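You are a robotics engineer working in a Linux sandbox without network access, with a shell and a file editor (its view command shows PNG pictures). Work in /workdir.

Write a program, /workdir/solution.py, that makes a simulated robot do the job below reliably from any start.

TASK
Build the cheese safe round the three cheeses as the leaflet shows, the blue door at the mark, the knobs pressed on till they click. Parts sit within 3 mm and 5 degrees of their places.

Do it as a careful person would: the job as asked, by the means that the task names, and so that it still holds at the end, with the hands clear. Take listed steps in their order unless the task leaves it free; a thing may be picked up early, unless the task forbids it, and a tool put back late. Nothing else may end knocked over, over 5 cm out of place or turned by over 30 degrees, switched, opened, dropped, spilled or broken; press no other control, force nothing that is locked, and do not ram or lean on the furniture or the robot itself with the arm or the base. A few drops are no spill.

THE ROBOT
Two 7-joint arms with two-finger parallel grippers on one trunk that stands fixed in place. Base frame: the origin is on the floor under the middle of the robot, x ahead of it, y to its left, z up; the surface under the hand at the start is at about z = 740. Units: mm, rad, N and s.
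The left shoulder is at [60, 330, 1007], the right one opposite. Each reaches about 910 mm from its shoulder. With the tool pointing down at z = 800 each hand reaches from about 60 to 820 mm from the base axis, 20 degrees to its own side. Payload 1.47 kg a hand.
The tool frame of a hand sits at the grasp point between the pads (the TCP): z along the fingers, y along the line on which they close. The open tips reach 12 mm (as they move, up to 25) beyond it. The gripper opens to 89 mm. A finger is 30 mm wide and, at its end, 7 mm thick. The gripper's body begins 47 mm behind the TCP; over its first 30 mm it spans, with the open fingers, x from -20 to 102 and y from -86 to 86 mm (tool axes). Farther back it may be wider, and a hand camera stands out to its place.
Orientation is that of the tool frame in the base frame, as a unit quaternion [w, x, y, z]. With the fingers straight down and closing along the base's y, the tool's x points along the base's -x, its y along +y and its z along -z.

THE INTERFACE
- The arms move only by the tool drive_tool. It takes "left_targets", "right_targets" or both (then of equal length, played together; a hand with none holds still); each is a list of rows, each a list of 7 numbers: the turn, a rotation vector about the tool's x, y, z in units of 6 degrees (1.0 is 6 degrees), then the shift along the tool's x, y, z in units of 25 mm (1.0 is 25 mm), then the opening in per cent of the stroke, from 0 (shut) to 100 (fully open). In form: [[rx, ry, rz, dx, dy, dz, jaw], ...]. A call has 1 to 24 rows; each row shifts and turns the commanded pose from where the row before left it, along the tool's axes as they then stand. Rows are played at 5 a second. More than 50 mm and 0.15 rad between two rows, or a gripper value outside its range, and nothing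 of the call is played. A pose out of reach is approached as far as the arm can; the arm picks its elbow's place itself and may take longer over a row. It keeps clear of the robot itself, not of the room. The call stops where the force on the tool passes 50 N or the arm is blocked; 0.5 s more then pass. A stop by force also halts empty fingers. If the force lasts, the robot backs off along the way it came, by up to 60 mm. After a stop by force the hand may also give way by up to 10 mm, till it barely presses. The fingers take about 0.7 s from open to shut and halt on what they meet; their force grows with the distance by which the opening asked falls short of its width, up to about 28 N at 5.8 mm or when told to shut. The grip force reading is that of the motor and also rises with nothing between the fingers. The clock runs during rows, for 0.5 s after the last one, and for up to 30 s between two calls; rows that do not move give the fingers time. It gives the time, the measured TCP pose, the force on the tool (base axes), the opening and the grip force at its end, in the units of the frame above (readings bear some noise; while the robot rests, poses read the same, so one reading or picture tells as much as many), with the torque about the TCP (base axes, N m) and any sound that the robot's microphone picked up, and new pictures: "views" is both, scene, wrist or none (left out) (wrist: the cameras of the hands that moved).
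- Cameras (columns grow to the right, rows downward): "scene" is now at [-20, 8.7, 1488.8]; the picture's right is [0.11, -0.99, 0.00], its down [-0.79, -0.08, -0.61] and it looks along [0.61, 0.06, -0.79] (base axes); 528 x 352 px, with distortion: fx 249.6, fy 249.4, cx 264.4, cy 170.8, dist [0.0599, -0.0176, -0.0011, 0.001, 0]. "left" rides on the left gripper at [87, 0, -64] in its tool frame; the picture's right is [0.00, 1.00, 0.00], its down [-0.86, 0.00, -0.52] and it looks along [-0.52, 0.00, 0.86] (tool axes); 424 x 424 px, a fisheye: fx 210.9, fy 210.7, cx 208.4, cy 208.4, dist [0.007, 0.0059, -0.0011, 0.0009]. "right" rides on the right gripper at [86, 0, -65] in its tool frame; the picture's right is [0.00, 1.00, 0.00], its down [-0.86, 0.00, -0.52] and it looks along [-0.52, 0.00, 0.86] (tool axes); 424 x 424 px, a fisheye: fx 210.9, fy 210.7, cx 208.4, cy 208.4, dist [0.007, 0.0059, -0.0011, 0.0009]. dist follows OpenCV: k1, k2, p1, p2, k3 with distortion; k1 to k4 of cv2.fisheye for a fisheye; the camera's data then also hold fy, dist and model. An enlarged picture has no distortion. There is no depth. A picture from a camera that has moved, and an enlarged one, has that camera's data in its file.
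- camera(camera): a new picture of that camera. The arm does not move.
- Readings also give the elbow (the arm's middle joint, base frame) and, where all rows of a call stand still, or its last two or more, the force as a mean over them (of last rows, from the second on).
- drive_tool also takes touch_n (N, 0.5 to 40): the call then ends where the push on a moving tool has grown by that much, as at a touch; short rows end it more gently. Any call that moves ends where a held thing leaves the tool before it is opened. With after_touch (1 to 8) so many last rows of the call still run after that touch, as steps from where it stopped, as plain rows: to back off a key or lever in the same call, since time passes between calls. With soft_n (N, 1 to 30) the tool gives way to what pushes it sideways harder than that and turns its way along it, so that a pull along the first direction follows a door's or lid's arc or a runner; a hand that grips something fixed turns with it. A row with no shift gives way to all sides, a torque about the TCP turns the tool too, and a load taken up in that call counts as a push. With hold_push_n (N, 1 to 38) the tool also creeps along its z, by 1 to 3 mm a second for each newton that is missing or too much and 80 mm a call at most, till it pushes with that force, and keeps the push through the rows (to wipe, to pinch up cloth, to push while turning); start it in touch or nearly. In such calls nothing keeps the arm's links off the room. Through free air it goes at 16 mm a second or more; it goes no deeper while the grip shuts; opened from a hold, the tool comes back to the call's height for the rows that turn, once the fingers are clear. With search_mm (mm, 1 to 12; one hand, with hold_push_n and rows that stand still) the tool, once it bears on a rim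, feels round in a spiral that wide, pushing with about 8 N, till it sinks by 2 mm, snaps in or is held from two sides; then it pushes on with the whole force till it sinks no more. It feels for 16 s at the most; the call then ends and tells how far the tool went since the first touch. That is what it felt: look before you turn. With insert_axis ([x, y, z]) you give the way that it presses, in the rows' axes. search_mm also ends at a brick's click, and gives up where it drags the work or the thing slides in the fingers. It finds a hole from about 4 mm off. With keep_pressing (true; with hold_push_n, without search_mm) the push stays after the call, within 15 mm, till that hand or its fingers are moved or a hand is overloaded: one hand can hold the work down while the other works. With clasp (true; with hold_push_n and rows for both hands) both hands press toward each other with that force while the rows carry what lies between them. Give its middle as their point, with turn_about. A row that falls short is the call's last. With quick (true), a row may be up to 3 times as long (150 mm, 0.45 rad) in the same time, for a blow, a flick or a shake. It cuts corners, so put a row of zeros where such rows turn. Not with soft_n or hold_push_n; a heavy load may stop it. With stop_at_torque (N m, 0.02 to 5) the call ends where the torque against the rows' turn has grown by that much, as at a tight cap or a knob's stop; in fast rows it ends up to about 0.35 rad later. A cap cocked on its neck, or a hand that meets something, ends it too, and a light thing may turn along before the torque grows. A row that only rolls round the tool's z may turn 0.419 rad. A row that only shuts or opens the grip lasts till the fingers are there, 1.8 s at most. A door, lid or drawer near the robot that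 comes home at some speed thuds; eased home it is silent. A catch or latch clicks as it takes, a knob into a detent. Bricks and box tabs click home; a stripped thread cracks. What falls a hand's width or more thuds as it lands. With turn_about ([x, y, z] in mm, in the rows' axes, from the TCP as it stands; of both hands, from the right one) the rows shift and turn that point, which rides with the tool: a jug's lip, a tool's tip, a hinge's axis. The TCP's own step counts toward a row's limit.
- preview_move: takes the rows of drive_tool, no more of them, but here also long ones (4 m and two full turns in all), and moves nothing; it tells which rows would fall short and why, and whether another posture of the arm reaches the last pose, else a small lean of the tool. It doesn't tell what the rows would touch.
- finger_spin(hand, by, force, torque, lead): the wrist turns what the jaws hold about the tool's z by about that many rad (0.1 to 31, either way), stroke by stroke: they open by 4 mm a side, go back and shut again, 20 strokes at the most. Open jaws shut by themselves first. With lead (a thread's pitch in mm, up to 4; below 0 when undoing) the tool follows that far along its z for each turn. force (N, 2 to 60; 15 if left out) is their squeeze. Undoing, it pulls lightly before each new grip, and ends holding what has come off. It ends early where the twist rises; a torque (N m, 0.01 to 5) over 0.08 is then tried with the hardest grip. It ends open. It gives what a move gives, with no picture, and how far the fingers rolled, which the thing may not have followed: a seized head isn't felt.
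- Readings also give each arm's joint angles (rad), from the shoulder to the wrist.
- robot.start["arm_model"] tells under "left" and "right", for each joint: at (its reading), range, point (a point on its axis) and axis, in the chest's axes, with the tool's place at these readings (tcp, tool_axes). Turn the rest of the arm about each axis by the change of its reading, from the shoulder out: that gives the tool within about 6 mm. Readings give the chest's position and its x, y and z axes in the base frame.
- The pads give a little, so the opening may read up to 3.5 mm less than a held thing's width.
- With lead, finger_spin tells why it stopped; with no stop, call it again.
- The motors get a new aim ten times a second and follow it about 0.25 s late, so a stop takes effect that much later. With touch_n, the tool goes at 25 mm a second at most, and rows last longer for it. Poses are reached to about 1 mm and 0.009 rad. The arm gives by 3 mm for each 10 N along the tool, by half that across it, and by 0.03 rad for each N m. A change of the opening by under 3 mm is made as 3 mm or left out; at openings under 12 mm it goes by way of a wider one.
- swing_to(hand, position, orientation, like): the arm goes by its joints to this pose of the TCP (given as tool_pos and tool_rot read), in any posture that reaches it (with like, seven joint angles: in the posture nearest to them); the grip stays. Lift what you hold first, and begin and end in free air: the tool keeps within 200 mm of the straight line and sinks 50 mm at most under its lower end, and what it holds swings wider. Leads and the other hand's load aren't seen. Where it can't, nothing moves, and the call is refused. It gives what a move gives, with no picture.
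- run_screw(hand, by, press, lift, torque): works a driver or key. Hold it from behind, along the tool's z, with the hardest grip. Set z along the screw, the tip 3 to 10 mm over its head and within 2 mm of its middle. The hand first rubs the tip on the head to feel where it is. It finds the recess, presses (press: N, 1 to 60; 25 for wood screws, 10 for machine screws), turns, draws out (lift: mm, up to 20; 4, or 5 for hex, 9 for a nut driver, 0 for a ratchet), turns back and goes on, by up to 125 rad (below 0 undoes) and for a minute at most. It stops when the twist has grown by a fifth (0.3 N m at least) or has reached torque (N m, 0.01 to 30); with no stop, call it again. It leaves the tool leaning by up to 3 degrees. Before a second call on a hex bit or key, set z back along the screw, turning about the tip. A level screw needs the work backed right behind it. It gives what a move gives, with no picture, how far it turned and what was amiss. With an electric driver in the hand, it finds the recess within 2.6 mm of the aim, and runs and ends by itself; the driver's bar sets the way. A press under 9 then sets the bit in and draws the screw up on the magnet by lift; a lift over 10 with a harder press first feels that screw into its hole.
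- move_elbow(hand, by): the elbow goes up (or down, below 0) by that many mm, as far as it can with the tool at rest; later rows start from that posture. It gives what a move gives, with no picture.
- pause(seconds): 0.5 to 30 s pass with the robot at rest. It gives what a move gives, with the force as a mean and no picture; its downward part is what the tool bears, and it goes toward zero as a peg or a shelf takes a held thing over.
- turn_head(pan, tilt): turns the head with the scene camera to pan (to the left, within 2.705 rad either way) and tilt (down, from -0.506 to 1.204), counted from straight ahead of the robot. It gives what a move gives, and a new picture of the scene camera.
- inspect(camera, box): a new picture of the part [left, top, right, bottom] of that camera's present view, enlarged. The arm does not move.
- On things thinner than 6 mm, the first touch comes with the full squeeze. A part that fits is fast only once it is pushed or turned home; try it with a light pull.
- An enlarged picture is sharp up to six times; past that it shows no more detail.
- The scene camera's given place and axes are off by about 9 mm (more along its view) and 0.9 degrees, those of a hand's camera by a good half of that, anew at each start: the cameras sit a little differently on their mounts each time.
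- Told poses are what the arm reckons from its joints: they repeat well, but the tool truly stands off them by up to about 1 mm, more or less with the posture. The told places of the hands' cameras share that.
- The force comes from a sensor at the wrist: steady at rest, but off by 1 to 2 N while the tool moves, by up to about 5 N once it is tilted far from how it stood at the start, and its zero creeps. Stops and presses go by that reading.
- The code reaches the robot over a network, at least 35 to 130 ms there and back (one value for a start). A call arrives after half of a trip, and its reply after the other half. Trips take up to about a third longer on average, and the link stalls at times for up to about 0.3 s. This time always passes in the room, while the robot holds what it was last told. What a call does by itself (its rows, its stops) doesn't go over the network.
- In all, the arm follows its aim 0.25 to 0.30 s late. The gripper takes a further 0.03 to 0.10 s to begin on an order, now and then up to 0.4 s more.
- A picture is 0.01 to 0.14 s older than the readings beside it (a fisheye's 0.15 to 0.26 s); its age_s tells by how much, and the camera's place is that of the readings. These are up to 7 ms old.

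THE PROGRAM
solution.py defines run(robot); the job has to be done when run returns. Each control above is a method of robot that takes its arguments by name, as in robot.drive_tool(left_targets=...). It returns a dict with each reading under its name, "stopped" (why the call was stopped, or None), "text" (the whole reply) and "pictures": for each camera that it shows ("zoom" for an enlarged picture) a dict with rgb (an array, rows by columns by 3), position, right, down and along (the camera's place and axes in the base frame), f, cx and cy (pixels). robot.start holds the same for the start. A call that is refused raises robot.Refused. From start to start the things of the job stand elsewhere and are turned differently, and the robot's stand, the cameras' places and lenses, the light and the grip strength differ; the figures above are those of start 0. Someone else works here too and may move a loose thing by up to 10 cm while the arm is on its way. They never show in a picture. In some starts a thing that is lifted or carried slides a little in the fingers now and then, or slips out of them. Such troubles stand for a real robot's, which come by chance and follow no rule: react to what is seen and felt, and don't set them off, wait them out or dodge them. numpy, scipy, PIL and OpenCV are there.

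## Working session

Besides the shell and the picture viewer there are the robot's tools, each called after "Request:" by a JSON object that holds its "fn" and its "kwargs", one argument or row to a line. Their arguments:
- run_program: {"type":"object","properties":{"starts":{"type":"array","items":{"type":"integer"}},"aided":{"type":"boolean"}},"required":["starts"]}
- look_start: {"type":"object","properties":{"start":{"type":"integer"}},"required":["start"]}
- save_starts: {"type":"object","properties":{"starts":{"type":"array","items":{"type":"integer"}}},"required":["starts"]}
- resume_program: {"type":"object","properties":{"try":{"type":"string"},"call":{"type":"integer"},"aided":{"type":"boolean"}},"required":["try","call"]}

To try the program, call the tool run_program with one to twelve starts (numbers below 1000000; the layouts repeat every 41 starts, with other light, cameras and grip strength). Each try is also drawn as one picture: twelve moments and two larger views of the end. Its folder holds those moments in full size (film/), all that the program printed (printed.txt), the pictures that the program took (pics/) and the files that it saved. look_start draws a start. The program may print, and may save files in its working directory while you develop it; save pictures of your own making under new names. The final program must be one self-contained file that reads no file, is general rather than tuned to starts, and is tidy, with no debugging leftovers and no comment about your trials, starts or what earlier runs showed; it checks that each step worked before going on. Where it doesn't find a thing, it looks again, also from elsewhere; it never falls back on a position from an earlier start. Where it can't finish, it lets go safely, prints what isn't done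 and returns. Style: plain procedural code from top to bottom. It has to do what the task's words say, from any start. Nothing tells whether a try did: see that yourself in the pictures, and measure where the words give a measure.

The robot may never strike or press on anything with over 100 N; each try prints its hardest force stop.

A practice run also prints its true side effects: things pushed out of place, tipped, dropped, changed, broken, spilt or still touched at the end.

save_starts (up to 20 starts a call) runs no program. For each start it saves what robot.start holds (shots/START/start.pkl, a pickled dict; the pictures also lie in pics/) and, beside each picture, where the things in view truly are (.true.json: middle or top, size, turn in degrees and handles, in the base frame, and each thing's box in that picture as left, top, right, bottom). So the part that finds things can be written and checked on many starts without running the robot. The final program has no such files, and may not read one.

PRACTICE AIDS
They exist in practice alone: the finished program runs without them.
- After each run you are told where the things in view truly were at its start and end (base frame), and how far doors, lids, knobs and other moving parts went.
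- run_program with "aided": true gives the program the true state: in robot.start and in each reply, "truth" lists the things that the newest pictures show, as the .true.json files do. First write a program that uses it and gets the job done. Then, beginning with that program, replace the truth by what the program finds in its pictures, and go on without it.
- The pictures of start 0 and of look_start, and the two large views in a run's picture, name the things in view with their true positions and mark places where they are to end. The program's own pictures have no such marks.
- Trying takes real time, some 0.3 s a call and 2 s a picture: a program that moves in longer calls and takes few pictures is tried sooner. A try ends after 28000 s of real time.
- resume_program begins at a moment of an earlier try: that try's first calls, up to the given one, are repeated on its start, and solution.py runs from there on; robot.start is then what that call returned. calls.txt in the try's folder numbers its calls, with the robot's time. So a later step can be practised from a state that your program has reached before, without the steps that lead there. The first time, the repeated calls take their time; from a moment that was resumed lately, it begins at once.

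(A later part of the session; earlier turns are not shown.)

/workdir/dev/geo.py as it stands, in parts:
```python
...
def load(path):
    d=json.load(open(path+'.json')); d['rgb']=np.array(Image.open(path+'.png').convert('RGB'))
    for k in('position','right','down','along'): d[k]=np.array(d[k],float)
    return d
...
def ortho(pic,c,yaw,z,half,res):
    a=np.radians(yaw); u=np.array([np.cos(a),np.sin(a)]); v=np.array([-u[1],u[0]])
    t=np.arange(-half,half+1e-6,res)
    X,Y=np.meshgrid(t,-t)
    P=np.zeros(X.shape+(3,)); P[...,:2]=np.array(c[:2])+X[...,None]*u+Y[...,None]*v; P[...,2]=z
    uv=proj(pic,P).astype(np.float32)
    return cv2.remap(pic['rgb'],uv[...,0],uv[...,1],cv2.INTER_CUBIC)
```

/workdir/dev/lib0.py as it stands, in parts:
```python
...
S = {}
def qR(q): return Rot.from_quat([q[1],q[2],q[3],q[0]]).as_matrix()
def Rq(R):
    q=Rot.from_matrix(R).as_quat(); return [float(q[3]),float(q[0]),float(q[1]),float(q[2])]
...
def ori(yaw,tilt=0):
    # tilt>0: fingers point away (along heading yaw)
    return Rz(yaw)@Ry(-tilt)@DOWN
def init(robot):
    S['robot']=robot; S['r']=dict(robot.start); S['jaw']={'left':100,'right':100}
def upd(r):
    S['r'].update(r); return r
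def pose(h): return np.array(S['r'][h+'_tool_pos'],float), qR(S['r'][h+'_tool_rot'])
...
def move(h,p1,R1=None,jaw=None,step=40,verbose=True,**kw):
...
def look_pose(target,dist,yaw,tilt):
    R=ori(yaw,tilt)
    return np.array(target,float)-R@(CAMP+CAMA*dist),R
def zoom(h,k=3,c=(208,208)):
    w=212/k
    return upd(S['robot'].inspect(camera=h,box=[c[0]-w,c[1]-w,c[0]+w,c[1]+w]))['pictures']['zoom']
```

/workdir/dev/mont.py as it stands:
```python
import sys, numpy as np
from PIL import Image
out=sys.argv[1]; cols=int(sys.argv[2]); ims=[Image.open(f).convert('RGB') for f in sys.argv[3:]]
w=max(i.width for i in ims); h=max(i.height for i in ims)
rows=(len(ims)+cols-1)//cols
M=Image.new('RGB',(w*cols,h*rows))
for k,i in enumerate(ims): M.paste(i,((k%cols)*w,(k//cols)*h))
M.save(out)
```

Request:
{"fn": "run_program", "kwargs": {
  "starts": [0]
}}

```text
start 0: the program ran to its end; ended at 17 s after 10 calls; force stops 0; side effects: none; picture: runs/005_start0/film.png
truly, at the start (base frame, mm): cheese safe base middle [722.0, -12.0, 757.0], turned 105.0 degrees; small round cheese middle [464.0, -150.0, 758.0], turned 167.0 degrees; small round cheese middle [502.0, -291.0, 758.0], turned -84.0 degrees; small round cheese middle [472.0, -370.0, 758.0], turned -168.0 degrees; grooved post middle [523.0, 276.0, 831.0], turned -91.0 degrees; grooved post middle [522.0, 216.0, 831.0], turned -91.0 degrees; grooved post middle [521.0, 156.0, 831.0], turned 89.0 degrees; grooved post middle [520.0, 96.0, 831.0], turned -1.0 degrees; gauze panel middle [688.0, 324.0, 810.0], turned -127.0 degrees; gauze panel middle [722.0, 299.0, 810.0], turned -127.0 degrees; gauze panel middle [755.0, 273.0, 810.0], turned -127.0 degrees; sliding door panel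 middle [790.0, 247.0, 829.0], turned -127.0 degrees; cheese safe roof middle [755.0, -371.0, 757.0], turned -164.0 degrees; post knob middle [538.0, -17.0, 750.0], turned 158.0 degrees; post knob middle [433.0, 140.0, 750.0], turned 163.0 degrees; post knob middle [539.0, -70.0, 750.0], turned 62.0 degrees
truly, at the end (base frame, mm): cheese safe base middle [698.0, -83.0, 757.0], turned 92.0 degrees; small round cheese middle [464.0, -150.0, 758.0], turned 167.0 degrees; small round cheese middle [502.0, -291.0, 758.0], turned -84.0 degrees; small round cheese middle [472.0, -370.0, 758.0], turned -168.0 degrees; grooved post middle [523.0, 276.0, 831.0], turned -91.0 degrees; grooved post middle [522.0, 216.0, 831.0], turned -91.0 degrees; grooved post middle [521.0, 156.0, 831.0], turned 89.0 degrees; grooved post middle [520.0, 96.0, 831.0], turned -1.0 degrees; gauze panel middle [688.0, 324.0, 810.0], turned -127.0 degrees; gauze panel middle [722.0, 299.0, 810.0], turned -127.0 degrees; gauze panel middle [755.0, 273.0, 810.0], turned -127.0 degrees; sliding door panel middle [790.0, 247.0, 829.0], turned -127.0 degrees; cheese safe roof middle [755.0, -371.0, 757.0], turned -164.0 degrees; post knob middle [538.0, -17.0, 750.0], turned 158.0 degrees; post knob middle [433.0, 140.0, 750.0], turned 163.0 degrees; post knob middle [539.0, -70.0, 750.0], turned 62.0 degrees
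[691.57 -20.15   0.  ]
right t 3.4 to [691.57 -20.15 850.  ] err [0.43 0.65 1.1 ] rot [ 0.06 -0.07  0.24] F [0.2, 0.2, -0.2] w 80.0 0.0 stop None q [0.67, 0.831, -0.314, 1.244, 0.243, 0.93, -3.061]
right t 4.6 to [691.57 -20.15 800.  ] err [-0.67 -0.35 -0.3 ] rot [-0.15  0.15 -0.36] F [-0.1, 0.1, 0.0] w 80.0 0.1 stop None q [0.571, 0.88, -0.154, 1.283, 0.108, 0.82, -2.985]
right t 6.4 to [691.57 -20.15 770.  ] err [ 0.83 -0.45 17.8 ] rot [-0.03  0.05 -0.24] F [-0.1, -0.1, 0.9] w 80.0 0.1 stop stopped in row 6 (right hand): the force on the tool changed by as much as was asked; the commanded pose now lies on the row's line, as far along as the tool got q [0.524, 0.897, -0.087, 1.281, 0.044, 0.796, -2.951]
stopped in row 6 (right hand): the force on the tool changed by as much as was asked; the commanded pose now lies on the row's line, as far along as the tool got
right t 8.0 to [692.4 -20.6 788.8] err [-0.5  0.3 -0.9] rot [-0.07  0.03  0.23] F [0.0, 0.1, 0.2] w 80.0 0.0 stop None q [0.522, 0.895, -0.084, 1.285, 0.042, 0.792, -2.958]
right t 9.3 to [692.4 -20.6 788.8] err [0.2 0.6 4.3] rot [ 0.23 -0.5   0.24] F [-0.9, 0.3, 5.6] w 60.8 27.5 stop None q [0.522, 0.883, -0.084, 1.293, 0.04, 0.787, -2.958]
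right t 10.2 to [692.4 -20.6 788.8] err [0.6 0.8 4.1] rot [ 0.04  0.29 -0.11] F [-4.2, -1.4, 11.4] w 60.8 27.4 stop None q [0.518, 0.897, -0.082, 1.265, 0.04, 0.817, -2.955]
right t 12.4 to [663.  -84.8 792.9] err [2.6 3.6 0.3] rot [ 0.23 -0.39  0.13] F [5.1, 5.3, 6.9] w 60.8 27.6 stop None q [0.326, 0.709, 0.082, 1.604, -0.122, 0.651, -2.93]
right t 14.6 to [665.6 -81.2 793.2] err [-0.9 -3.9  0.2] rot [-0.06 -0.12  0.58] F [-0.9, -1.3, 11.7] w 58.8 28.0 stop None q [0.487, 0.733, -0.091, 1.545, -0.091, 0.742, -2.316]
right t 15.4 to [665.6 -81.2 793.2] err [-3.2 -1.2 -8.6] rot [-0.29  0.74 -0.5 ] F [-1.0, 0.1, 1.3] w 88.8 0.3 stop None q [0.492, 0.752, -0.089, 1.536, -0.089, 0.747, -2.304]
right t 16.8 to [665.6 -81.2 893.2] err [0.  0.2 0.9] rot [-0.01 -0.12 -0.13] F [0.0, 0.4, 0.1] w 88.8 0.0 stop None q [0.478, 0.611, -0.07, 1.436, -0.099, 0.984, -2.32]
```

```bash
cd /workdir; cat > dev/kin.py <<'EOF'
def rodr(a,t):
    K=np.array([[0,-a[2],a[1]],[a[2],0,-a[0]],[-a[1],a[0],0]])
    t=np.asarray(t)[...,None,None]
    return np.eye(3)+np.sin(t)*K+(1-np.cos(t))*(K@K)
def fk(h,q):
    m=S['model'][h]; q=np.atleast_2d(q); n=len(q)
    R=np.tile(np.eye(3),(n,1,1)); t=np.tile(S['chest'],(n,1)); pts=[];axs=[]
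    for i in range(7):
        a=np.array(m['axis'][i]); a=a/np.linalg.norm(a); c=np.array(m['point'][i])
        pts.append(R@c+t); axs.append(R@a)
        Ri=rodr(a,q[:,i]-m['at'][i])
        t=t+np.einsum('nij,nj->ni',R,c-Ri@c); R=R@Ri
    return R@np.array(m['tcp'])+t, R@np.array(m['tool_axes']).T, np.stack(pts,1), np.stack(axs,1)
def ik(h,p,R,q3=0.0):
    p=np.atleast_2d(p); R=np.reshape(R,(-1,3,3)); n=len(p)
    sg=1 if h=='right' else -1
    d=p-200*R[:,:,2]-np.array([60,-330*sg,1007]); head=np.arctan2(d[:,1],d[:,0])
    q=np.tile([0,0.2,q3,1.7,0,1.2,0],(n,1)).astype(float); q[:,0]=sg*head
    free=[0,1,3,4,5,6]
    for it in range(30):
        p0,R0,pts,axs=fk(h,q)
        if it==0:
            E=np.transpose(R0,(0,2,1))@R
            q[:,6]=np.arctan2(E[:,1,0]-E[:,0,1],E[:,0,0]+E[:,1,1])*np.sign(np.sum(axs[:,6]*R0[:,:,2],1)); continue
        e=np.hstack([(p-p0)/300,Rot.from_matrix(R@np.transpose(R0,(0,2,1))).as_rotvec()])
        J=np.concatenate([np.cross(axs,p0[:,None]-pts)/300,axs],2)[:,free]
        dq=np.linalg.solve(J@np.transpose(J,(0,2,1))+1e-3*np.eye(6),J@e[...,None])[...,0]
        q[:,free]+=dq/np.maximum(1,np.abs(dq).max(1,keepdims=True)/0.4)
    q[:,6]=(q[:,6]+np.pi)%(2*np.pi)-np.pi
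    return q,np.linalg.norm(e,axis=1)*300
def kinit(start):
    S['model']=start['arm_model']; S['chest']=np.array(start['chest position'])
def swing(h,p,R,q3=0.0):
    q,e=ik(h,p,R,q3)
    r=upd(S['robot'].swing_to(hand=h,position=[float(v) for v in p],orientation=Rq(R),like=[float(v) for v in q[0]]))
    pp,RR=pose(h)
    print(h,'swing t',r['time_s'],'like',q[0],e,'got',r[h+'_joint angles'],'err',pp-p,np.degrees(Rot.from_matrix(RR@R.T).as_rotvec()),r['stopped'])
    return r
EOF
cat > dev/t4.py <<'EOF'
def run(robot):
    init(robot); kinit(robot.start)
    r=swing('left',np.array([330,520,1080.]),ori(-90)); print(r['text'])
    swing('right',np.array([330,-520,1080.]),ori(90))
    upd(robot.camera(camera='scene'))
    swing('right',np.array([450,-80,1000.]),ori(180))
    swing('left',*look_pose([450,-80,1040],330,-90,55))
    for j in (100,45,10):
        upd(robot.drive_tool(right_targets=[[0,0,0,0,0,0,j]]))
        zoom('left',2)
    swing('right',np.array([450,-80,1000.]),ori(90))
    for j in (100,60,30,0):
        upd(robot.drive_tool(right_targets=[[0,0,0,0,0,0,j]]))
        zoom('left',2)
    swing('left',np.array([330,520,1080.]),ori(-90))
    swing('right',np.array([560,-50,930.]),ori(160))
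    p0,R0=pose('right')
    def step(v,n=1):
        r=upd(robot.drive_tool(right_targets=[[0,0,0]+[x/25/n for x in v]+[0]]*n))
        p,R=pose('right'); step.c=step.c+np.array(v)
        print(v,'cmd',step.c,'err',R0.T@(p-p0)-step.c,np.degrees(Rot.from_matrix(R0.T@R).as_rotvec()),r['right_joint angles'],r['time_s'])
    step.c=np.zeros(3)
    for v in [(0,0,0),(0,0,0),(0,0,20),(0,0,20),(0,0,5)]+[(.3,0,0)]*6+[(-.3,0,0)]*8+[(0,.3,0)]*6+[(0,-.3,0)]*8+[(0,0,-10),(0,0,10),(0,0,-10),(0,0,10),(.3,0,-10),(0,0,10),(0,.3,-10),(0,0,10),(0,0,0),(0,0,0)]:
        step(v)
    r=upd(robot.pause(seconds=3)); step((0,0,0))
EOF
cat dev/lib0.py dev/kin.py dev/t4.py > solution.py
python3 - <<'EOF'
exec(open('/workdir/dev/lib0.py').read()+open('/workdir/dev/kin.py').read())
d=pickle.load(open('/workdir/shots/0/start.pkl','rb')); kinit(d)
print(fk('right',[0.087, 0.805, 0.288, 1.543, -0.353, 0.665, -2.868])[:2], qR([0.088, -0.129, 0.988, 0.008]))
for h in ('left','right'):
  p,R,pts,axs=fk(h,np.zeros(7)); print(p,R,pts,axs)
  for y in (0,90,180,-90):
    print(h,y,ik(h,np.array([500,0,900.]),ori(y)))
EOF
```

```text
(array([[ 689.7 , -124.49,  768.58]]), array([[[-0.95, -0.26,  0.17],
        [-0.25,  0.97,  0.04],
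        [-0.18, -0.01, -0.98]]])) [[-0.95 -0.26  0.17]
 [-0.25  0.97  0.04]
 [-0.18 -0.01 -0.98]]
[[ -41.2   329.97 1889.12]] [[[-1.  0. -0.]
  [-0. -1.  0.]
  [-0.  0.  1.]]] [[[  59.9   330.   1006.9 ]
  [  59.9   330.   1006.9 ]
  [  59.87  330.01 1299.88]
  [ 112.38  329.99 1299.88]
  [  34.87  330.01 1642.37]
  [  34.87  330.01 1642.37]
  [ -41.19  329.99 1739.32]]] [[[ 0.  0. -1.]
  [-0.  1.  0.]
  [ 0.  0. -1.]
  [-0.  1. -0.]
  [ 0. -0. -1.]
  [-0.  1. -0.]
  [ 0. -0. -1.]]]
left 0 (array([[ 0.64,  0.33,  0.  ,  1.82,  0.  ,  1.  , -2.5 ]]), array([0.]))
left 90 (array([[ 0.64,  0.33,  0.  ,  1.82,  0.  ,  1.  , -0.93]]), array([0.]))
left 180 (array([[0.64, 0.33, 0.  , 1.82, 0.  , 1.  , 0.64]]), array([0.]))
left -90 (array([[0.64, 0.33, 0.  , 1.82, 0.  , 1.  , 2.21]]), array([0.]))
[[ -40.99 -330.03 1889.19]] [[[-1. -0. -0.]
  [ 0. -1. -0.]
  [-0. -0.  1.]]] [[[  59.9  -330.   1006.9 ]
  [  59.9  -330.   1006.9 ]
  [  59.87 -330.   1299.87]
  [ 112.4  -330.04 1299.91]
  [  34.93 -330.02 1642.4 ]
  [  34.93 -330.02 1642.4 ]
  [ -41.04 -329.98 1739.39]]] [[[ 0.  0.  1.]
  [ 0.  1.  0.]
  [-0. -0.  1.]
  [ 0.  1. -0.]
  [-0. -0.  1.]
  [ 0.  1.  0.]
  [-0. -0.  1.]]]
right 0 (array([[ 0.64,  0.33,  0.  ,  1.82,  0.  ,  1.  , -2.5 ]]), array([0.]))
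right 90 (array([[0.64, 0.33, 0.  , 1.81, 0.  , 1.  , 2.21]]), array([0.]))
right 180 (array([[0.64, 0.33, 0.  , 1.81, 0.  , 1.  , 0.64]]), array([0.]))
right -90 (array([[ 0.64,  0.33,  0.  ,  1.81,  0.  ,  1.  , -0.93]]), array([0.]))
```

Request:
{"fn": "run_program", "kwargs": {
  "starts": [0]
}}

```text
start 0: the program ran to its end; ended at 70 s after 67 calls; force stops 0; side effects: none; picture: runs/006_start0/film.png
truly, at the start (base frame, mm): cheese safe base middle [722.0, -12.0, 757.0], turned 105.0 degrees; small round cheese middle [464.0, -150.0, 758.0], turned 167.0 degrees; small round cheese middle [502.0, -291.0, 758.0], turned -84.0 degrees; small round cheese middle [472.0, -370.0, 758.0], turned -168.0 degrees; grooved post middle [523.0, 276.0, 831.0], turned -91.0 degrees; grooved post middle [522.0, 216.0, 831.0], turned -91.0 degrees; grooved post middle [521.0, 156.0, 831.0], turned 89.0 degrees; grooved post middle [520.0, 96.0, 831.0], turned -1.0 degrees; gauze panel middle [688.0, 324.0, 810.0], turned -127.0 degrees; gauze panel middle [722.0, 299.0, 810.0], turned -127.0 degrees; gauze panel middle [755.0, 273.0, 810.0], turned -127.0 degrees; sliding door panel middle [790.0, 247.0, 829.0], turned -127.0 degrees; cheese safe roof middle [755.0, -371.0, 757.0], turned -164.0 degrees; post knob middle [538.0, -17.0, 750.0], turned 158.0 degrees; post knob middle [433.0, 140.0, 750.0], turned 163.0 degrees; post knob middle [539.0, -70.0, 750.0], turned 62.0 degrees
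truly, at the end (base frame, mm): cheese safe base middle [722.0, -12.0, 757.0], turned 105.0 degrees; small round cheese middle [464.0, -150.0, 758.0], turned 167.0 degrees; small round cheese middle [502.0, -291.0, 758.0], turned -84.0 degrees; small round cheese middle [472.0, -370.0, 758.0], turned -168.0 degrees; grooved post middle [523.0, 276.0, 831.0], turned -91.0 degrees; grooved post middle [522.0, 216.0, 831.0], turned -91.0 degrees; grooved post middle [521.0, 156.0, 831.0], turned 89.0 degrees; grooved post middle [520.0, 96.0, 831.0], turned -1.0 degrees; gauze panel middle [688.0, 324.0, 810.0], turned -127.0 degrees; gauze panel middle [722.0, 299.0, 810.0], turned -127.0 degrees; gauze panel middle [755.0, 273.0, 810.0], turned -127.0 degrees; sliding door panel middle [790.0, 247.0, 829.0], turned -127.0 degrees; cheese safe roof middle [755.0, -371.0, 757.0], turned -164.0 degrees; post knob middle [538.0, -17.0, 750.0], turned 158.0 degrees; post knob middle [433.0, 140.0, 750.0], turned 163.0 degrees; post knob middle [539.0, -70.0, 750.0], turned 62.0 degrees
, 1.733, -0.005, 0.991, 0.866] 49.9
(0, -0.3, 0) cmd [-0.6  1.5 45. ] err [ 0.75  0.49 -0.5 ] [0.04 0.23 0.02] [0.496, 0.415, 0.016, 1.733, -0.005, 0.991, 0.866] 50.8
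(0, -0.3, 0) cmd [-0.6  1.2 45. ] err [ 0.88  0.85 -0.5 ] [0.04 0.23 0.02] [0.496, 0.415, 0.016, 1.733, -0.005, 0.991, 0.866] 51.6
(0, -0.3, 0) cmd [-0.6  0.9 45. ] err [ 0.32  0.18 -0.4 ] [0.04 0.23 0.02] [0.497, 0.415, 0.016, 1.731, -0.005, 0.993, 0.867] 52.5
(0, -0.3, 0) cmd [-0.6  0.6 45. ] err [ 0.39  0.67 -0.2 ] [0.04 0.23 0.02] [0.497, 0.417, 0.016, 1.731, -0.005, 0.993, 0.867] 53.3
(0, -0.3, 0) cmd [-0.6  0.3 45. ] err [ 0.35  0.88 -0.3 ] [0.04 0.23 0.02] [0.497, 0.415, 0.016, 1.731, -0.005, 0.993, 0.867] 54.1
(0, -0.3, 0) cmd [-0.6 -0.  45. ] err [ 0.48  1.24 -0.3 ] [0.04 0.23 0.02] [0.497, 0.415, 0.016, 1.731, -0.005, 0.993, 0.867] 54.9
(0, -0.3, 0) cmd [-0.6 -0.3 45. ] err [-0.38  0.36 -0.5 ] [0.04 0.23 0.02] [0.497, 0.417, 0.016, 1.73, -0.005, 0.993, 0.869] 55.8
(0, -0.3, 0) cmd [-0.6 -0.6 45. ] err [-0.31  0.85 -0.5 ] [0.04 0.23 0.02] [0.497, 0.417, 0.016, 1.73, -0.005, 0.993, 0.869] 56.6
(0, 0, -10) cmd [-0.6 -0.6 35. ] err [ 0.21  0.63 -0.7 ] [0.04 0.23 0.02] [0.497, 0.407, 0.016, 1.714, -0.005, 1.019, 0.867] 57.4
(0, 0, 10) cmd [-0.6 -0.6 45. ] err [ 0.22  0.55 -0.2 ] [0.04 0.23 0.02] [0.497, 0.419, 0.016, 1.728, -0.007, 0.993, 0.867] 58.3
(0, 0, -10) cmd [-0.6 -0.6 35. ] err [0.23 1.26 0.3 ] [0.04 0.23 0.02] [0.497, 0.407, 0.017, 1.717, -0.005, 1.018, 0.867] 59.1
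(0, 0, 10) cmd [-0.6 -0.6 45. ] err [ 0.46  0.35 -0.6 ] [0.04 0.23 0.02] [0.497, 0.419, 0.017, 1.726, -0.007, 0.993, 0.869] 59.9
(0.3, 0, -10) cmd [-0.3 -0.6 35. ] err [ 0.47  0.42 -0.7 ] [0.04 0.23 0.02] [0.496, 0.408, 0.017, 1.712, -0.007, 1.019, 0.867] 60.9
(0, 0, 10) cmd [-0.3 -0.6 45. ] err [-0.02  0.42 -1.  ] [0.04 0.23 0.02] [0.497, 0.417, 0.017, 1.728, -0.007, 0.995, 0.869] 61.7
(0, 0.3, -10) cmd [-0.3 -0.3 35. ] err [0.33 0.6  0.2 ] [0.04 0.23 0.02] [0.496, 0.408, 0.017, 1.714, -0.007, 1.018, 0.867] 62.5
(0, 0, 10) cmd [-0.3 -0.3 45. ] err [ 0.33  0.2  -0.5 ] [0.04 0.23 0.02] [0.496, 0.419, 0.017, 1.726, -0.007, 0.993, 0.867] 63.4
(0, 0, 0) cmd [-0.3 -0.3 45. ] err [ 0.4   0.39 -0.2 ] [0.04 0.23 0.02] [0.496, 0.421, 0.017, 1.726, -0.007, 0.993, 0.867] 64.2
(0, 0, 0) cmd [-0.3 -0.3 45. ] err [ 0.4   0.39 -0.3 ] [0.04 0.23 0.02] [0.496, 0.421, 0.017, 1.726, -0.007, 0.993, 0.867] 65.0
(0, 0, 0) cmd [-0.3 -0.3 45. ] err [ 0.4   0.39 -0.3 ] [0.04 0.23 0.02] [0.496, 0.421, 0.017, 1.726, -0.007, 0.993, 0.867] 69.5
```

```bash
cd /workdir; grep -v -E "^(left|right)_|chest|head" runs/006_start0/printed.txt | head -36; python3 dev/mont.py dev/m.png 4 $(ls runs/006_start0/pics/*.png | tail -n +4)
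```

```text
left swing t 2.5 like [-0.61 -0.5   0.    2.19  0.    1.46  0.96] [0.] got [-0.6, -0.503, -0.009, 2.189, -0.005, 1.456, 0.96] err [-0.3 -0.1  0.1] [-0.    0.16 -0.16] None
time_s: 2.5
right swing t 7.1 like [-0.61 -0.5   0.    2.19  0.    1.46  0.96] [0.] got [-0.6, -0.504, -0.012, 2.19, -0.002, 1.454, 0.96] err [-0.5  0.  -0.1] [ 0.16 -0.16  0.  ] None
right swing t 10.1 like [ 0.57 -0.04  0.    1.99  0.    1.19  0.57] [0.] got [0.534, -0.038, 0.035, 1.988, 0.002, 1.196, 0.571] err [0.6 0.  0.3] [ 0.    0.11 -0.23] None
left swing t 12.0 like [-0.02 -0.28  0.    2.21  0.99  1.38  1.27] [0.] got [-0.023, -0.279, 0.005, 2.204, 0.983, 1.384, 1.265] err [-0.1  -0.3  -0.43] [ 0.28 -0.07 -0.14] None
right swing t 18.9 like [ 0.57 -0.04  0.    1.99  0.    1.19  2.14] [0.] got [0.489, -0.042, 0.079, 1.991, 0.007, 1.19, 2.133] err [0.1 0.  0.6] [0.24 0.08 0.16] None
left swing t 26.5 like [-0.61 -0.5   0.    2.19  0.    1.46  0.96] [0.] got [-0.604, -0.503, -0.009, 2.187, -0.005, 1.457, 0.962] err [-0.8  0.6  0.2] [-0.    0.16 -0.  ] None
right swing t 28.8 like [0.51 0.38 0.   1.66 0.   1.11 0.86] [0.] got [0.496, 0.377, 0.016, 1.656, 0.0, 1.112, 0.862] err [ 0.   0.5 -0.2] [ 0.15  0.21 -0.15] None
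(0, 0, 0) cmd [0. 0. 0.] err [ 0.1   0.28 -0.4 ] [ 0.   -0.    0.02] [0.496, 0.375, 0.016, 1.658, -0.002, 1.11, 0.864] 29.6
(0, 0, 0) cmd [0. 0. 0.] err [ 0.1   0.28 -0.4 ] [ 0.   -0.    0.02] [0.496, 0.375, 0.016, 1.658, -0.002, 1.11, 0.864] 30.5
(0, 0, 20) cmd [ 0.  0. 20.] err [0.24 0.72 0.5 ] [0.02 0.11 0.02] [0.496, 0.393, 0.016, 1.695, -0.005, 1.054, 0.866] 31.5
(0, 0, 20) cmd [ 0.  0. 40.] err [ 0.2  1.  -0.3] [0.04 0.23 0.02] [0.496, 0.412, 0.016, 1.721, -0.005, 1.007, 0.866] 32.4
(0, 0, 5) cmd [ 0.  0. 45.] err [ 0.65  0.74 -0.4 ] [0.04 0.23 0.02] [0.496, 0.419, 0.016, 1.728, -0.005, 0.993, 0.866] 33.3
(0.3, 0, 0) cmd [ 0.3  0.  45. ] err [ 0.35  0.74 -0.6 ] [0.04 0.23 0.02] [0.496, 0.419, 0.016, 1.728, -0.005, 0.993, 0.866] 34.1
(0.3, 0, 0) cmd [ 0.6  0.  45. ] err [ 0.09  0.83 -0.5 ] [0.04 0.23 0.02] [0.496, 0.419, 0.016, 1.728, -0.005, 0.993, 0.866] 35.0
(0.3, 0, 0) cmd [ 0.9  0.  45. ] err [ 0.62  0.21 -0.51] [0.04 0.23 0.02] [0.496, 0.422, 0.016, 1.723, -0.005, 0.995, 0.866] 35.8
(0.3, 0, 0) cmd [ 1.2  0.  45. ] err [ 0.29  0.11 -0.51] [0.04 0.23 0.02] [0.496, 0.422, 0.016, 1.723, -0.005, 0.995, 0.866] 36.6
(0.3, 0, 0) cmd [ 1.5  0.  45. ] err [ 0.02  0.21 -0.61] [0.04 0.23 0.02] [0.496, 0.422, 0.016, 1.723, -0.005, 0.995, 0.866] 37.4
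(0.3, 0, 0) cmd [ 1.8  0.  45. ] err [-0.31  0.11 -0.61] [0.04 0.23 0.02] [0.496, 0.422, 0.016, 1.723, -0.005, 0.995, 0.866] 38.3
(-0.3, 0, 0) cmd [ 1.5  0.  45. ] err [-0.01  0.11 -0.61] [0.04 0.23 0.02] [0.496, 0.422, 0.016, 1.723, -0.005, 0.995, 0.866] 39.1
(-0.3, 0, 0) cmd [ 1.2  0.  45. ] err [ 0.29  0.11 -0.61] [0.04 0.23 0.02] [0.496, 0.422, 0.016, 1.723, -0.005, 0.995, 0.866] 40.0
(-0.3, 0, 0) cmd [ 0.9  0.  45. ] err [ 0.59  0.11 -0.51] [0.04 0.23 0.02] [0.496, 0.422, 0.016, 1.723, -0.005, 0.995, 0.866] 40.8
(-0.3, 0, 0) cmd [ 0.6  0.  45. ] err [ 0.89  0.11 -0.51] [0.04 0.23 0.02] [0.496, 0.422, 0.016, 1.723, -0.005, 0.995, 0.866] 41.7
(-0.3, 0, 0) cmd [ 0.3  0.  45. ] err [ 0.23  0.68 -0.4 ] [0.04 0.23 0.02] [0.496, 0.419, 0.016, 1.728, -0.005, 0.993, 0.866] 42.5
(-0.3, 0, 0) cmd [-0.  0. 45.] err [ 0.53  0.68 -0.4 ] [0.04 0.23 0.02] [0.496, 0.419, 0.016, 1.728, -0.005, 0.993, 0.866] 43.3
(-0.3, 0, 0) cmd [-0.3  0.  45. ] err [ 0.86  0.77 -0.4 ] [0.04 0.23 0.02] [0.496, 0.419, 0.016, 1.728, -0.005, 0.993, 0.866] 44.1
(-0.3, 0, 0) cmd [-0.6  0.  45. ] err [ 0.32  1.08 -0.2 ] [0.04 0.23 0.02] [0.497, 0.415, 0.016, 1.731, -0.005, 0.991, 0.867] 45.0
(0, 0.3, 0) cmd [-0.6  0.3 45. ] err [ 0.32  0.78 -0.3 ] [0.04 0.23 0.02] [0.497, 0.415, 0.016, 1.731, -0.005, 0.993, 0.867] 45.8
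(0, 0.3, 0) cmd [-0.6  0.6 45. ] err [ 0.32  0.48 -0.3 ] [0.04 0.23 0.02] [0.497, 0.415, 0.016, 1.731, -0.005, 0.993, 0.867] 46.6
(0, 0.3, 0) cmd [-0.6  0.9 45. ] err [ 0.35  0.28 -0.3 ] [0.04 0.23 0.02] [0.497, 0.415, 0.016, 1.731, -0.005, 0.993, 0.867] 47.5
(0, 0.3, 0) cmd [-0.6  1.2 45. ] err [ 0.32 -0.12 -0.3 ] [0.04 0.23 0.02] [0.497, 0.415, 0.016, 1.731, -0.005, 0.993, 0.867] 48.3
(0, 0.3, 0) cmd [-0.6  1.5 45. ] err [ 0.92  0.64 -0.4 ] [0.04 0.23 0.02] [0.496, 0.415, 0.016, 1.733, -0.005, 0.991, 0.866] 49.1
(0, 0.3, 0) cmd [-0.6  1.8 45. ] err [ 0.88  0.25 -0.5 ] [0.04 0.23 0.02] [0.496, 0.415, 0.016, 1.733, -0.005, 0.991, 0.866] 49.9
(0, -0.3, 0) cmd [-0.6  1.5 45. ] err [ 0.75  0.49 -0.5 ] [0.04 0.23 0.02] [0.496, 0.415, 0.016, 1.733, -0.005, 0.991, 0.866] 50.8
(0, -0.3, 0) cmd [-0.6  1.2 45. ] err [ 0.88  0.85 -0.5 ] [0.04 0.23 0.02] [0.496, 0.415, 0.016, 1.733, -0.005, 0.991, 0.866] 51.6
(0, -0.3, 0) cmd [-0.6  0.9 45. ] err [ 0.32  0.18 -0.4 ] [0.04 0.23 0.02] [0.497, 0.415, 0.016, 1.731, -0.005, 0.993, 0.867] 52.5
```

View /workdir/dev/m.png

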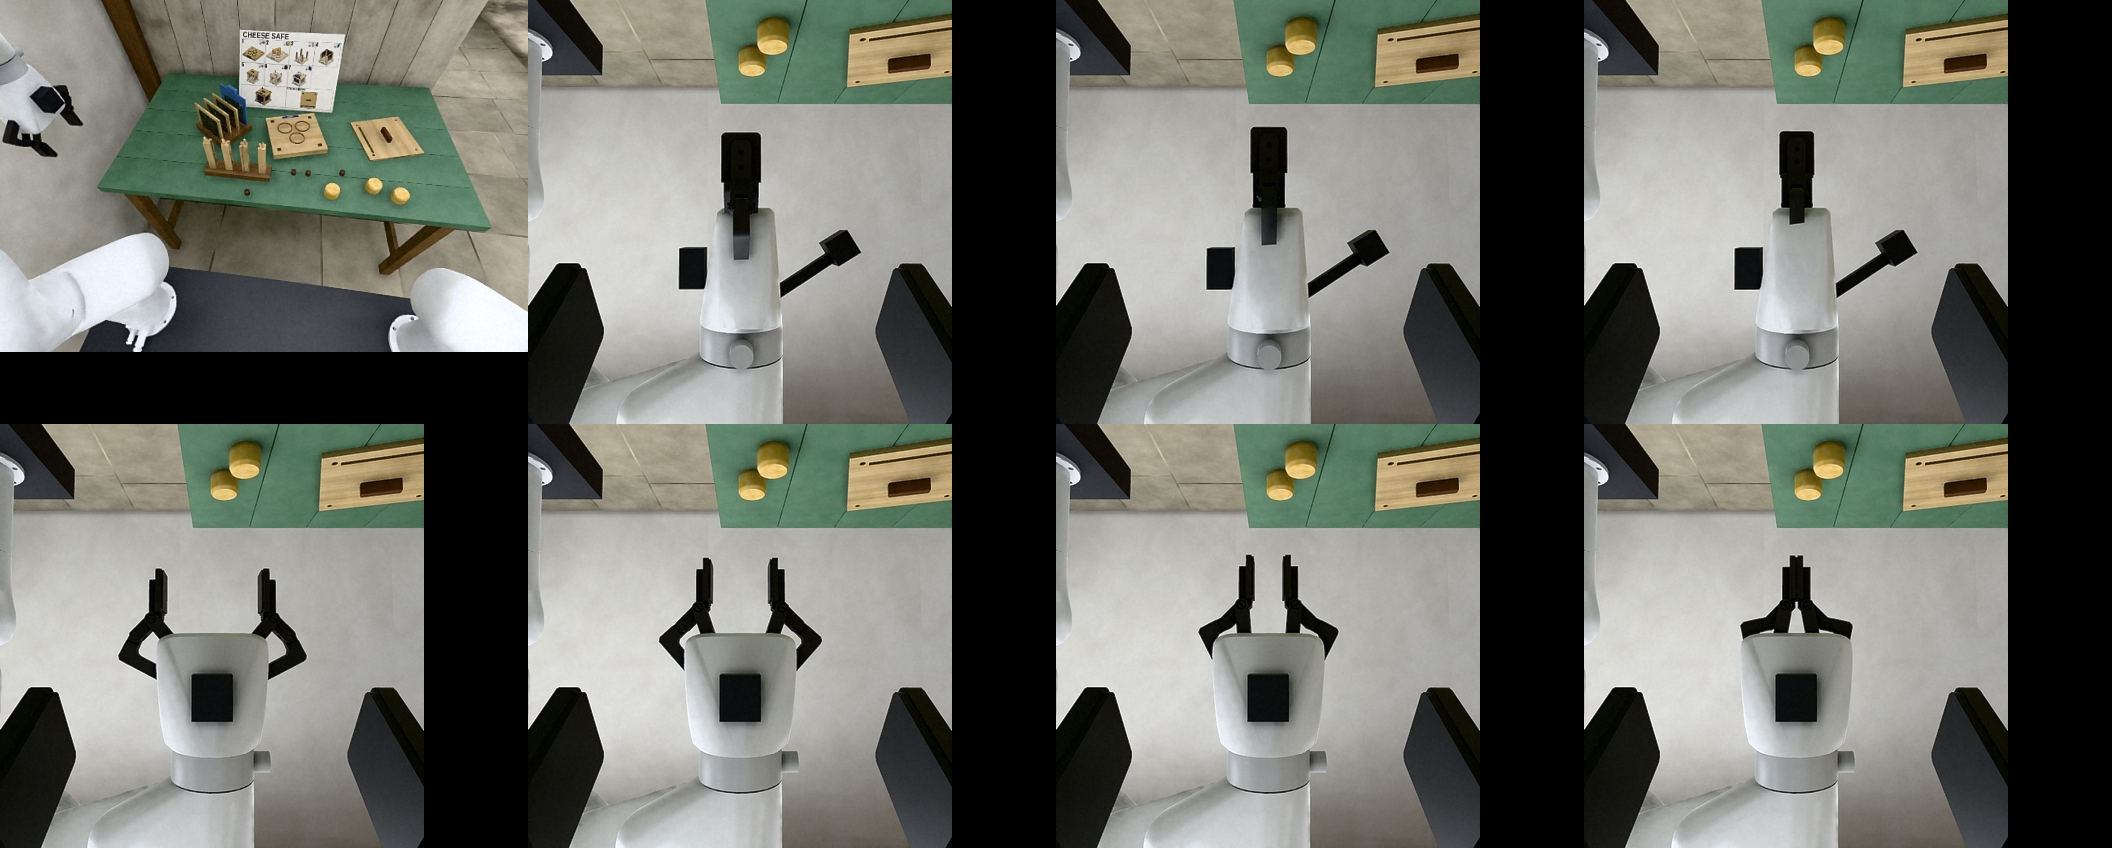

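```bash
cd /workdir; cat > dev/t5.py <<'EOF'
def run(robot):
    init(robot); kinit(robot.start)
    swing('right',np.array([640,-40,900.]),ori(0))
    p0,R0=np.array([640,-40,900.]),ori(0)
    st={'c':np.zeros(3),'R':R0.copy()}
    log=[]
    def step(v,rv=(0,0,0),pic=True):
        R=st['R']; v=np.array(v,float)
        r=upd(robot.drive_tool(right_targets=[[float(x) for x in list(R.T@np.array(rv)/6)+list(R.T@v/25)+[100]]]))
        st['c']=st['c']+v; st['R']=Rot.from_rotvec(np.radians(rv)).as_matrix()@R
        p,Rm=pose('right')
        z=zoom('right',4) if pic else None
        Rc=np.array([z['right'],z['down'],z['along']]).T if pic else None
        if 'Rc' not in st: st['Rc']=Rc
        log.append((st['c'].copy(),st['R'].copy(),p,Rm,z))
        print('cmd',st['c'],np.degrees(Rot.from_matrix(st['R']@R0.T).as_rotvec()),'got',p-p0,np.degrees(Rot.from_matrix(Rc@st['Rc'].T).as_rotvec()))
    step((0,0,0))
    for v in [(.25,0,0)]*10+[(-.25,0,0)]*6+[(0,.25,0)]*10+[(0,-.25,0)]*6+[(0,0,-.25)]*8:
        step(v)
    for rv in [(0,0,.1)]*8+[(0,.1,0)]*8+[(.1,0,0)]*8:
        step((0,0,0),rv)
    pickle.dump(log,open('log.pkl','wb'))
EOF
cat dev/lib0.py dev/kin.py dev/t5.py > solution.py
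```

```text
(no output)
```

Request:
{"fn": "run_program", "kwargs": {
  "starts": [0]
}}

```text
start 0: the program ran to its end; ended at 65 s after 131 calls; force stops 0; side effects: none; picture: runs/007_start0/film.png
truly, at the start (base frame, mm): cheese safe base middle [722.0, -12.0, 757.0], turned 105.0 degrees; small round cheese middle [464.0, -150.0, 758.0], turned 167.0 degrees; small round cheese middle [502.0, -291.0, 758.0], turned -84.0 degrees; small round cheese middle [472.0, -370.0, 758.0], turned -168.0 degrees; grooved post middle [523.0, 276.0, 831.0], turned -91.0 degrees; grooved post middle [522.0, 216.0, 831.0], turned -91.0 degrees; grooved post middle [521.0, 156.0, 831.0], turned 89.0 degrees; grooved post middle [520.0, 96.0, 831.0], turned -1.0 degrees; gauze panel middle [688.0, 324.0, 810.0], turned -127.0 degrees; gauze panel middle [722.0, 299.0, 810.0], turned -127.0 degrees; gauze panel middle [755.0, 273.0, 810.0], turned -127.0 degrees; sliding door panel middle [790.0, 247.0, 829.0], turned -127.0 degrees; cheese safe roof middle [755.0, -371.0, 757.0], turned -164.0 degrees; post knob middle [538.0, -17.0, 750.0], turned 158.0 degrees; post knob middle [433.0, 140.0, 750.0], turned 163.0 degrees; post knob middle [539.0, -70.0, 750.0], turned 62.0 degrees
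truly, at the end (base frame, mm): cheese safe base middle [722.0, -12.0, 757.0], turned 105.0 degrees; small round cheese middle [464.0, -150.0, 758.0], turned 167.0 degrees; small round cheese middle [502.0, -291.0, 758.0], turned -84.0 degrees; small round cheese middle [472.0, -370.0, 758.0], turned -168.0 degrees; grooved post middle [523.0, 276.0, 831.0], turned -91.0 degrees; grooved post middle [522.0, 216.0, 831.0], turned -91.0 degrees; grooved post middle [521.0, 156.0, 831.0], turned 89.0 degrees; grooved post middle [520.0, 96.0, 831.0], turned -1.0 degrees; gauze panel middle [688.0, 324.0, 810.0], turned -127.0 degrees; gauze panel middle [722.0, 299.0, 810.0], turned -127.0 degrees; gauze panel middle [755.0, 273.0, 810.0], turned -127.0 degrees; sliding door panel middle [790.0, 247.0, 829.0], turned -127.0 degrees; cheese safe roof middle [755.0, -371.0, 757.0], turned -164.0 degrees; post knob middle [538.0, -17.0, 750.0], turned 158.0 degrees; post knob middle [433.0, 140.0, 750.0], turned 163.0 degrees; post knob middle [539.0, -70.0, 750.0], turned 62.0 degrees
 got [0.8 1.  0. ] [ 0.01  0.01 -0.  ]
cmd [1.   1.25 0.  ] [0. 0. 0.] got [0.7 1.2 0. ] [-0.    0.02  0.01]
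cmd [1. 1. 0.] [0. 0. 0.] got [0.7 1.2 0. ] [0.   0.02 0.  ]
cmd [ 1.    1.   -0.25] [0. 0. 0.] got [0.7 1.1 0. ] [0.   0.02 0.  ]
cmd [ 1.   1.  -0.5] [0. 0. 0.] got [0.7 1.2 0. ] [ 0.    0.02 -0.  ]
cmd [ 1.    1.   -0.75] [0. 0. 0.] got [ 0.8  0.9 -1. ] [-0.01 -0.   -0.01]
cmd [ 1.  1. -1.] [0. 0. 0.] got [ 0.7  0.9 -1.1] [-0.01  0.   -0.01]
cmd [ 1.    1.   -1.25] [0. 0. 0.] got [ 0.7  0.9 -1.1] [-0.01  0.   -0.01]
cmd [ 1.   1.  -1.5] [0. 0. 0.] got [ 0.7  0.8 -1.1] [-0.01  0.   -0.01]
cmd [ 1.    1.   -1.75] [0. 0. 0.] got [ 0.7  0.8 -1.1] [-0.01  0.   -0.01]
cmd [ 1.  1. -2.] [0. 0. 0.] got [ 0.7  0.8 -1.1] [-0.01  0.   -0.01]
cmd [ 1.  1. -2.] [0.  0.  0.1] got [ 0.8  0.9 -2. ] [-0.01  0.   -0.01]
cmd [ 1.  1. -2.] [0.  0.  0.2] got [ 0.8  0.9 -1.1] [0.01 0.01 0.5 ]
cmd [ 1.  1. -2.] [0.  0.  0.3] got [ 0.8  0.9 -1.1] [-0.    0.01  0.5 ]
cmd [ 1.  1. -2.] [0.  0.  0.4] got [ 0.8  1.  -1.1] [0.   0.01 0.5 ]
cmd [ 1.  1. -2.] [0.  0.  0.5] got [ 0.8  0.9 -1.1] [0.   0.01 0.5 ]
cmd [ 1.  1. -2.] [0.  0.  0.6] got [ 0.8  1.  -1.1] [0.   0.01 0.5 ]
cmd [ 1.  1. -2.] [0.  0.  0.7] got [ 0.8  0.9 -1.1] [-0.01  0.01  1.  ]
cmd [ 1.  1. -2.] [0.  0.  0.8] got [ 0.8  1.  -1.1] [-0.02  0.02  1.  ]
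cmd [ 1.  1. -2.] [0.  0.1 0.8] got [ 0.8  1.  -1.1] [-0.01  0.01  1.  ]
cmd [ 1.  1. -2.] [0.  0.2 0.8] got [ 0.8  1.  -1.1] [-0.02  0.02  1.  ]
cmd [ 1.  1. -2.] [0.  0.3 0.8] got [ 0.8  1.  -1.1] [-0.01  0.02  1.  ]
cmd [ 1.  1. -2.] [0.  0.4 0.8] got [ 0.7  0.7 -1.4] [-0.04  0.51  0.97]
cmd [ 1.  1. -2.] [0.  0.5 0.8] got [ 0.7  0.8 -1.4] [-0.05  0.51  0.99]
cmd [ 1.  1. -2.] [0.  0.6 0.8] got [ 0.7  0.8 -1.4] [-0.05  0.51  0.99]
cmd [ 1.  1. -2.] [0.  0.7 0.8] got [ 0.7  0.8 -1.4] [-0.05  0.51  0.99]
cmd [ 1.  1. -2.] [0.01 0.8  0.8 ] got [ 0.7  0.8 -1.4] [-0.05  0.51  0.99]
cmd [ 1.  1. -2.] [0.11 0.8  0.8 ] got [ 0.7  0.9 -1.4] [-0.05  0.51  0.99]
cmd [ 1.  1. -2.] [0.21 0.8  0.8 ] got [ 0.7  0.8 -1.4] [-0.05  0.51  0.99]
cmd [ 1.  1. -2.] [0.31 0.8  0.8 ] got [ 0.7  0.7 -1.5] [0.44 0.57 1.  ]
cmd [ 1.  1. -2.] [0.41 0.8  0.8 ] got [ 0.7  0.7 -1.4] [0.43 0.56 1.01]
cmd [ 1.  1. -2.] [0.51 0.8  0.8 ] got [ 0.7  0.7 -1.4] [0.43 0.56 1.01]
cmd [ 1.  1. -2.] [0.61 0.8  0.8 ] got [ 0.7  0.7 -1.4] [0.43 0.56 1.01]
cmd [ 1.  1. -2.] [0.71 0.8  0.8 ] got [ 0.7  0.7 -1.4] [0.43 0.56 1.01]
cmd [ 1.  1. -2.] [0.81 0.79 0.81] got [ 0.8  0.6 -1.4] [0.95 0.61 1.  ]
```

```bash
cd /workdir; head -34 runs/007_start0/printed.txt; ls runs/007_start0; cat > dev/a.py <<'EOF'
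import pickle, numpy as np, cv2, sys
sys.path.insert(0,'dev')
from geo import *
np.set_printoptions(precision=2,suppress=True)
log=pickle.load(open('runs/007_start0/log.pkl','rb'))
def o(z): return cv2.cvtColor(ortho(z,(704,-40),0,770,22,0.1),cv2.COLOR_RGB2GRAY).astype(np.float32)
ref=o(log[0][4])
out=[]
for c,R,p,Rm,z in log[::3]:
    w=np.eye(2,3,dtype=np.float32)
    cc,w=cv2.findTransformECC(ref,o(z),w,cv2.MOTION_TRANSLATION)
    out.append(w[:,2]*0.1)
print(np.array(out).T)
EOF
python3 dev/a.py
```

```text
right swing t 2.3 like [ 0.46  0.68  0.    1.27  0.    1.19 -2.68] [0.] got [0.469, 0.684, -0.009, 1.262, 0.007, 1.196, -2.679] err [ 0.4 -0.4  0. ] [ 0.    0.11 -0.11] None
cmd [0. 0. 0.] [0. 0. 0.] got [ 0.1 -0.4  0.3] [-0.  0.  0.]
cmd [0.25 0.   0.  ] [0. 0. 0.] got [ 0.1 -0.4  0.2] [-0.  0.  0.]
cmd [0.5 0.  0. ] [0. 0. 0.] got [ 0.1 -0.4  0.2] [-0.  0.  0.]
cmd [0.75 0.   0.  ] [0. 0. 0.] got [ 1.  -0.3 -0.2] [-0.01  0.02 -0.01]
cmd [1. 0. 0.] [0. 0. 0.] got [ 1.1 -0.2  0.1] [-0. -0.  0.]
cmd [1.25 0.   0.  ] [0. 0. 0.] got [ 1.1 -0.2  0. ] [-0.  0.  0.]
cmd [1.5 0.  0. ] [0. 0. 0.] got [ 1.1 -0.2  0. ] [-0.  0.  0.]
cmd [1.75 0.   0.  ] [0. 0. 0.] got [ 1.1 -0.2  0. ] [-0.  0.  0.]
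cmd [2. 0. 0.] [0. 0. 0.] got [ 2.1  0.  -0.1] [-0.02  0.02 -0.02]
cmd [2.25 0.   0.  ] [0. 0. 0.] got [2.  0.1 0. ] [-0.01  0.   -0.02]
cmd [2.5 0.  0. ] [0. 0. 0.] got [ 2.   0.1 -0.1] [-0.01  0.   -0.01]
cmd [2.25 0.   0.  ] [0. 0. 0.] got [ 2.   0.1 -0.1] [-0.01  0.   -0.01]
cmd [2. 0. 0.] [0. 0. 0.] got [ 2.   0.1 -0.1] [-0.01  0.   -0.02]
cmd [1.75 0.   0.  ] [0. 0. 0.] got [ 2.   0.1 -0.1] [-0.01  0.   -0.02]
cmd [1.5 0.  0. ] [0. 0. 0.] got [1.2 0.2 0.3] [-0.   -0.01  0.01]
cmd [1.25 0.   0.  ] [0. 0. 0.] got [1. 0. 0.] [-0.02  0.02 -0.  ]
cmd [1. 0. 0.] [0. 0. 0.] got [1. 0. 0.] [-0.01  0.01 -0.  ]
cmd [1.   0.25 0.  ] [0. 0. 0.] got [1. 0. 0.] [-0.02  0.02 -0.  ]
cmd [1.  0.5 0. ] [0. 0. 0.] got [1.  0.1 0. ] [-0.01  0.02 -0.  ]
cmd [1.   0.75 0.  ] [0. 0. 0.] got [0.6 1.  0.2] [-0.03  0.02  0.01]
cmd [1. 1. 0.] [0. 0. 0.] got [0.7 0.8 0.2] [-0.02  0.01  0.  ]
cmd [1.   1.25 0.  ] [0. 0. 0.] got [0.7 0.8 0.2] [-0.02  0.01 -0.  ]
cmd [1.  1.5 0. ] [0. 0. 0.] got [0.7 0.9 0.2] [-0.02  0.01  0.  ]
cmd [1.   1.75 0.  ] [0. 0. 0.] got [0.7 0.8 0.2] [-0.02  0.01  0.  ]
cmd [1. 2. 0.] [0. 0. 0.] got [0.3 2.  0.1] [-0.03  0.02 -0.  ]
cmd [1.   2.25 0.  ] [0. 0. 0.] got [0.4 1.8 0.1] [-0.02  0.01 -0.01]
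cmd [1.  2.5 0. ] [0. 0. 0.] got [0.4 1.9 0.1] [-0.03  0.01 -0.01]
cmd [1.   2.25 0.  ] [0. 0. 0.] got [0.4 1.8 0.1] [-0.02  0.01 -0.02]
cmd [1. 2. 0.] [0. 0. 0.] got [0.4 1.9 0.1] [-0.02  0.01 -0.01]
cmd [1.   1.75 0.  ] [0. 0. 0.] got [0.4 1.9 0.1] [-0.02  0.01 -0.02]
cmd [1.  1.5 0. ] [0. 0. 0.] got [0.8 1.  0. ] [ 0.01  0.01 -0.  ]
cmd [1.   1.25 0.  ] [0. 0. 0.] got [0.7 1.2 0. ] [-0.    0.02  0.01]
cmd [1. 1. 0.] [0. 0. 0.] got [0.7 1.2 0. ] [0.   0.02 0.  ]
calls.txt
film
film.png
log.pkl
pics
printed.txt
solution.py
[[ 0.    0.46  0.39  0.26  0.21  0.22  0.18  0.15  0.33  0.37  0.09  0.21
   0.14  0.14  0.34  0.06  0.06  0.08  0.11  0.12  0.11  0.21]
 [-0.   -0.04 -0.11 -0.26 -0.25 -0.32 -0.26 -0.39 -0.11  0.04 -0.03 -0.03
  -0.24 -0.24 -0.15 -0.2   0.06  0.06 -0.01 -0.01 -0.02  0.06]]
```

```bash
cd /workdir; cat > dev/t6.py <<'EOF'
def run(robot):
    init(robot); kinit(robot.start)
    T=robot.start['truth']
    def jaw(h,j):
        S['jaw'][h]=j
        r=upd(robot.drive_tool(**{h+'_targets':[[0,0,0,0,0,0,j]]})); print('jaw',r[h+'_gripper_width'],r[h+'_gripper_force'],r[h+'_contact_force'])
    def show(p,dz,yaws):
        for y in yaws:
            swing('left',np.array(p),ori(y))
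            swing('right',*look_pose(np.array(p)+[0,0,dz],200,90,50))
            zoom('right',3)
    items=[('post',[362,259,880],ori(1+180),45,-135,(180,225)),('panel',[479,353,865],ori(-99),30,-110,(-90,180)),('door',[605,333,908],ori(-99),35,-150,(-90,180))]
    for name,g,R,j,dz,yaws in items:
        g=np.array(g,float)
        swing('left',g+[0,0,100],R); jaw('left',j)
        zoom('left',2)
        move('left',g,R); jaw('left',0); zoom('left',2)
        move('left',g+[0,0,170],R); upd(robot.camera(camera='left')); zoom('left',4,(208,170))
        print(upd(robot.pause(seconds=1))['left_contact_force'])
        show([480,60,1080.],dz,yaws)
        swing('left',g+[0,0,170],R)
        move('left',g+[0,0,40],R); move('left',g,R,touch_n=5,step=5); jaw('left',j); move('left',g+[0,0,150],R)
EOF
cat dev/lib0.py dev/kin.py dev/t6.py > solution.py
```

```text
(no output)
```

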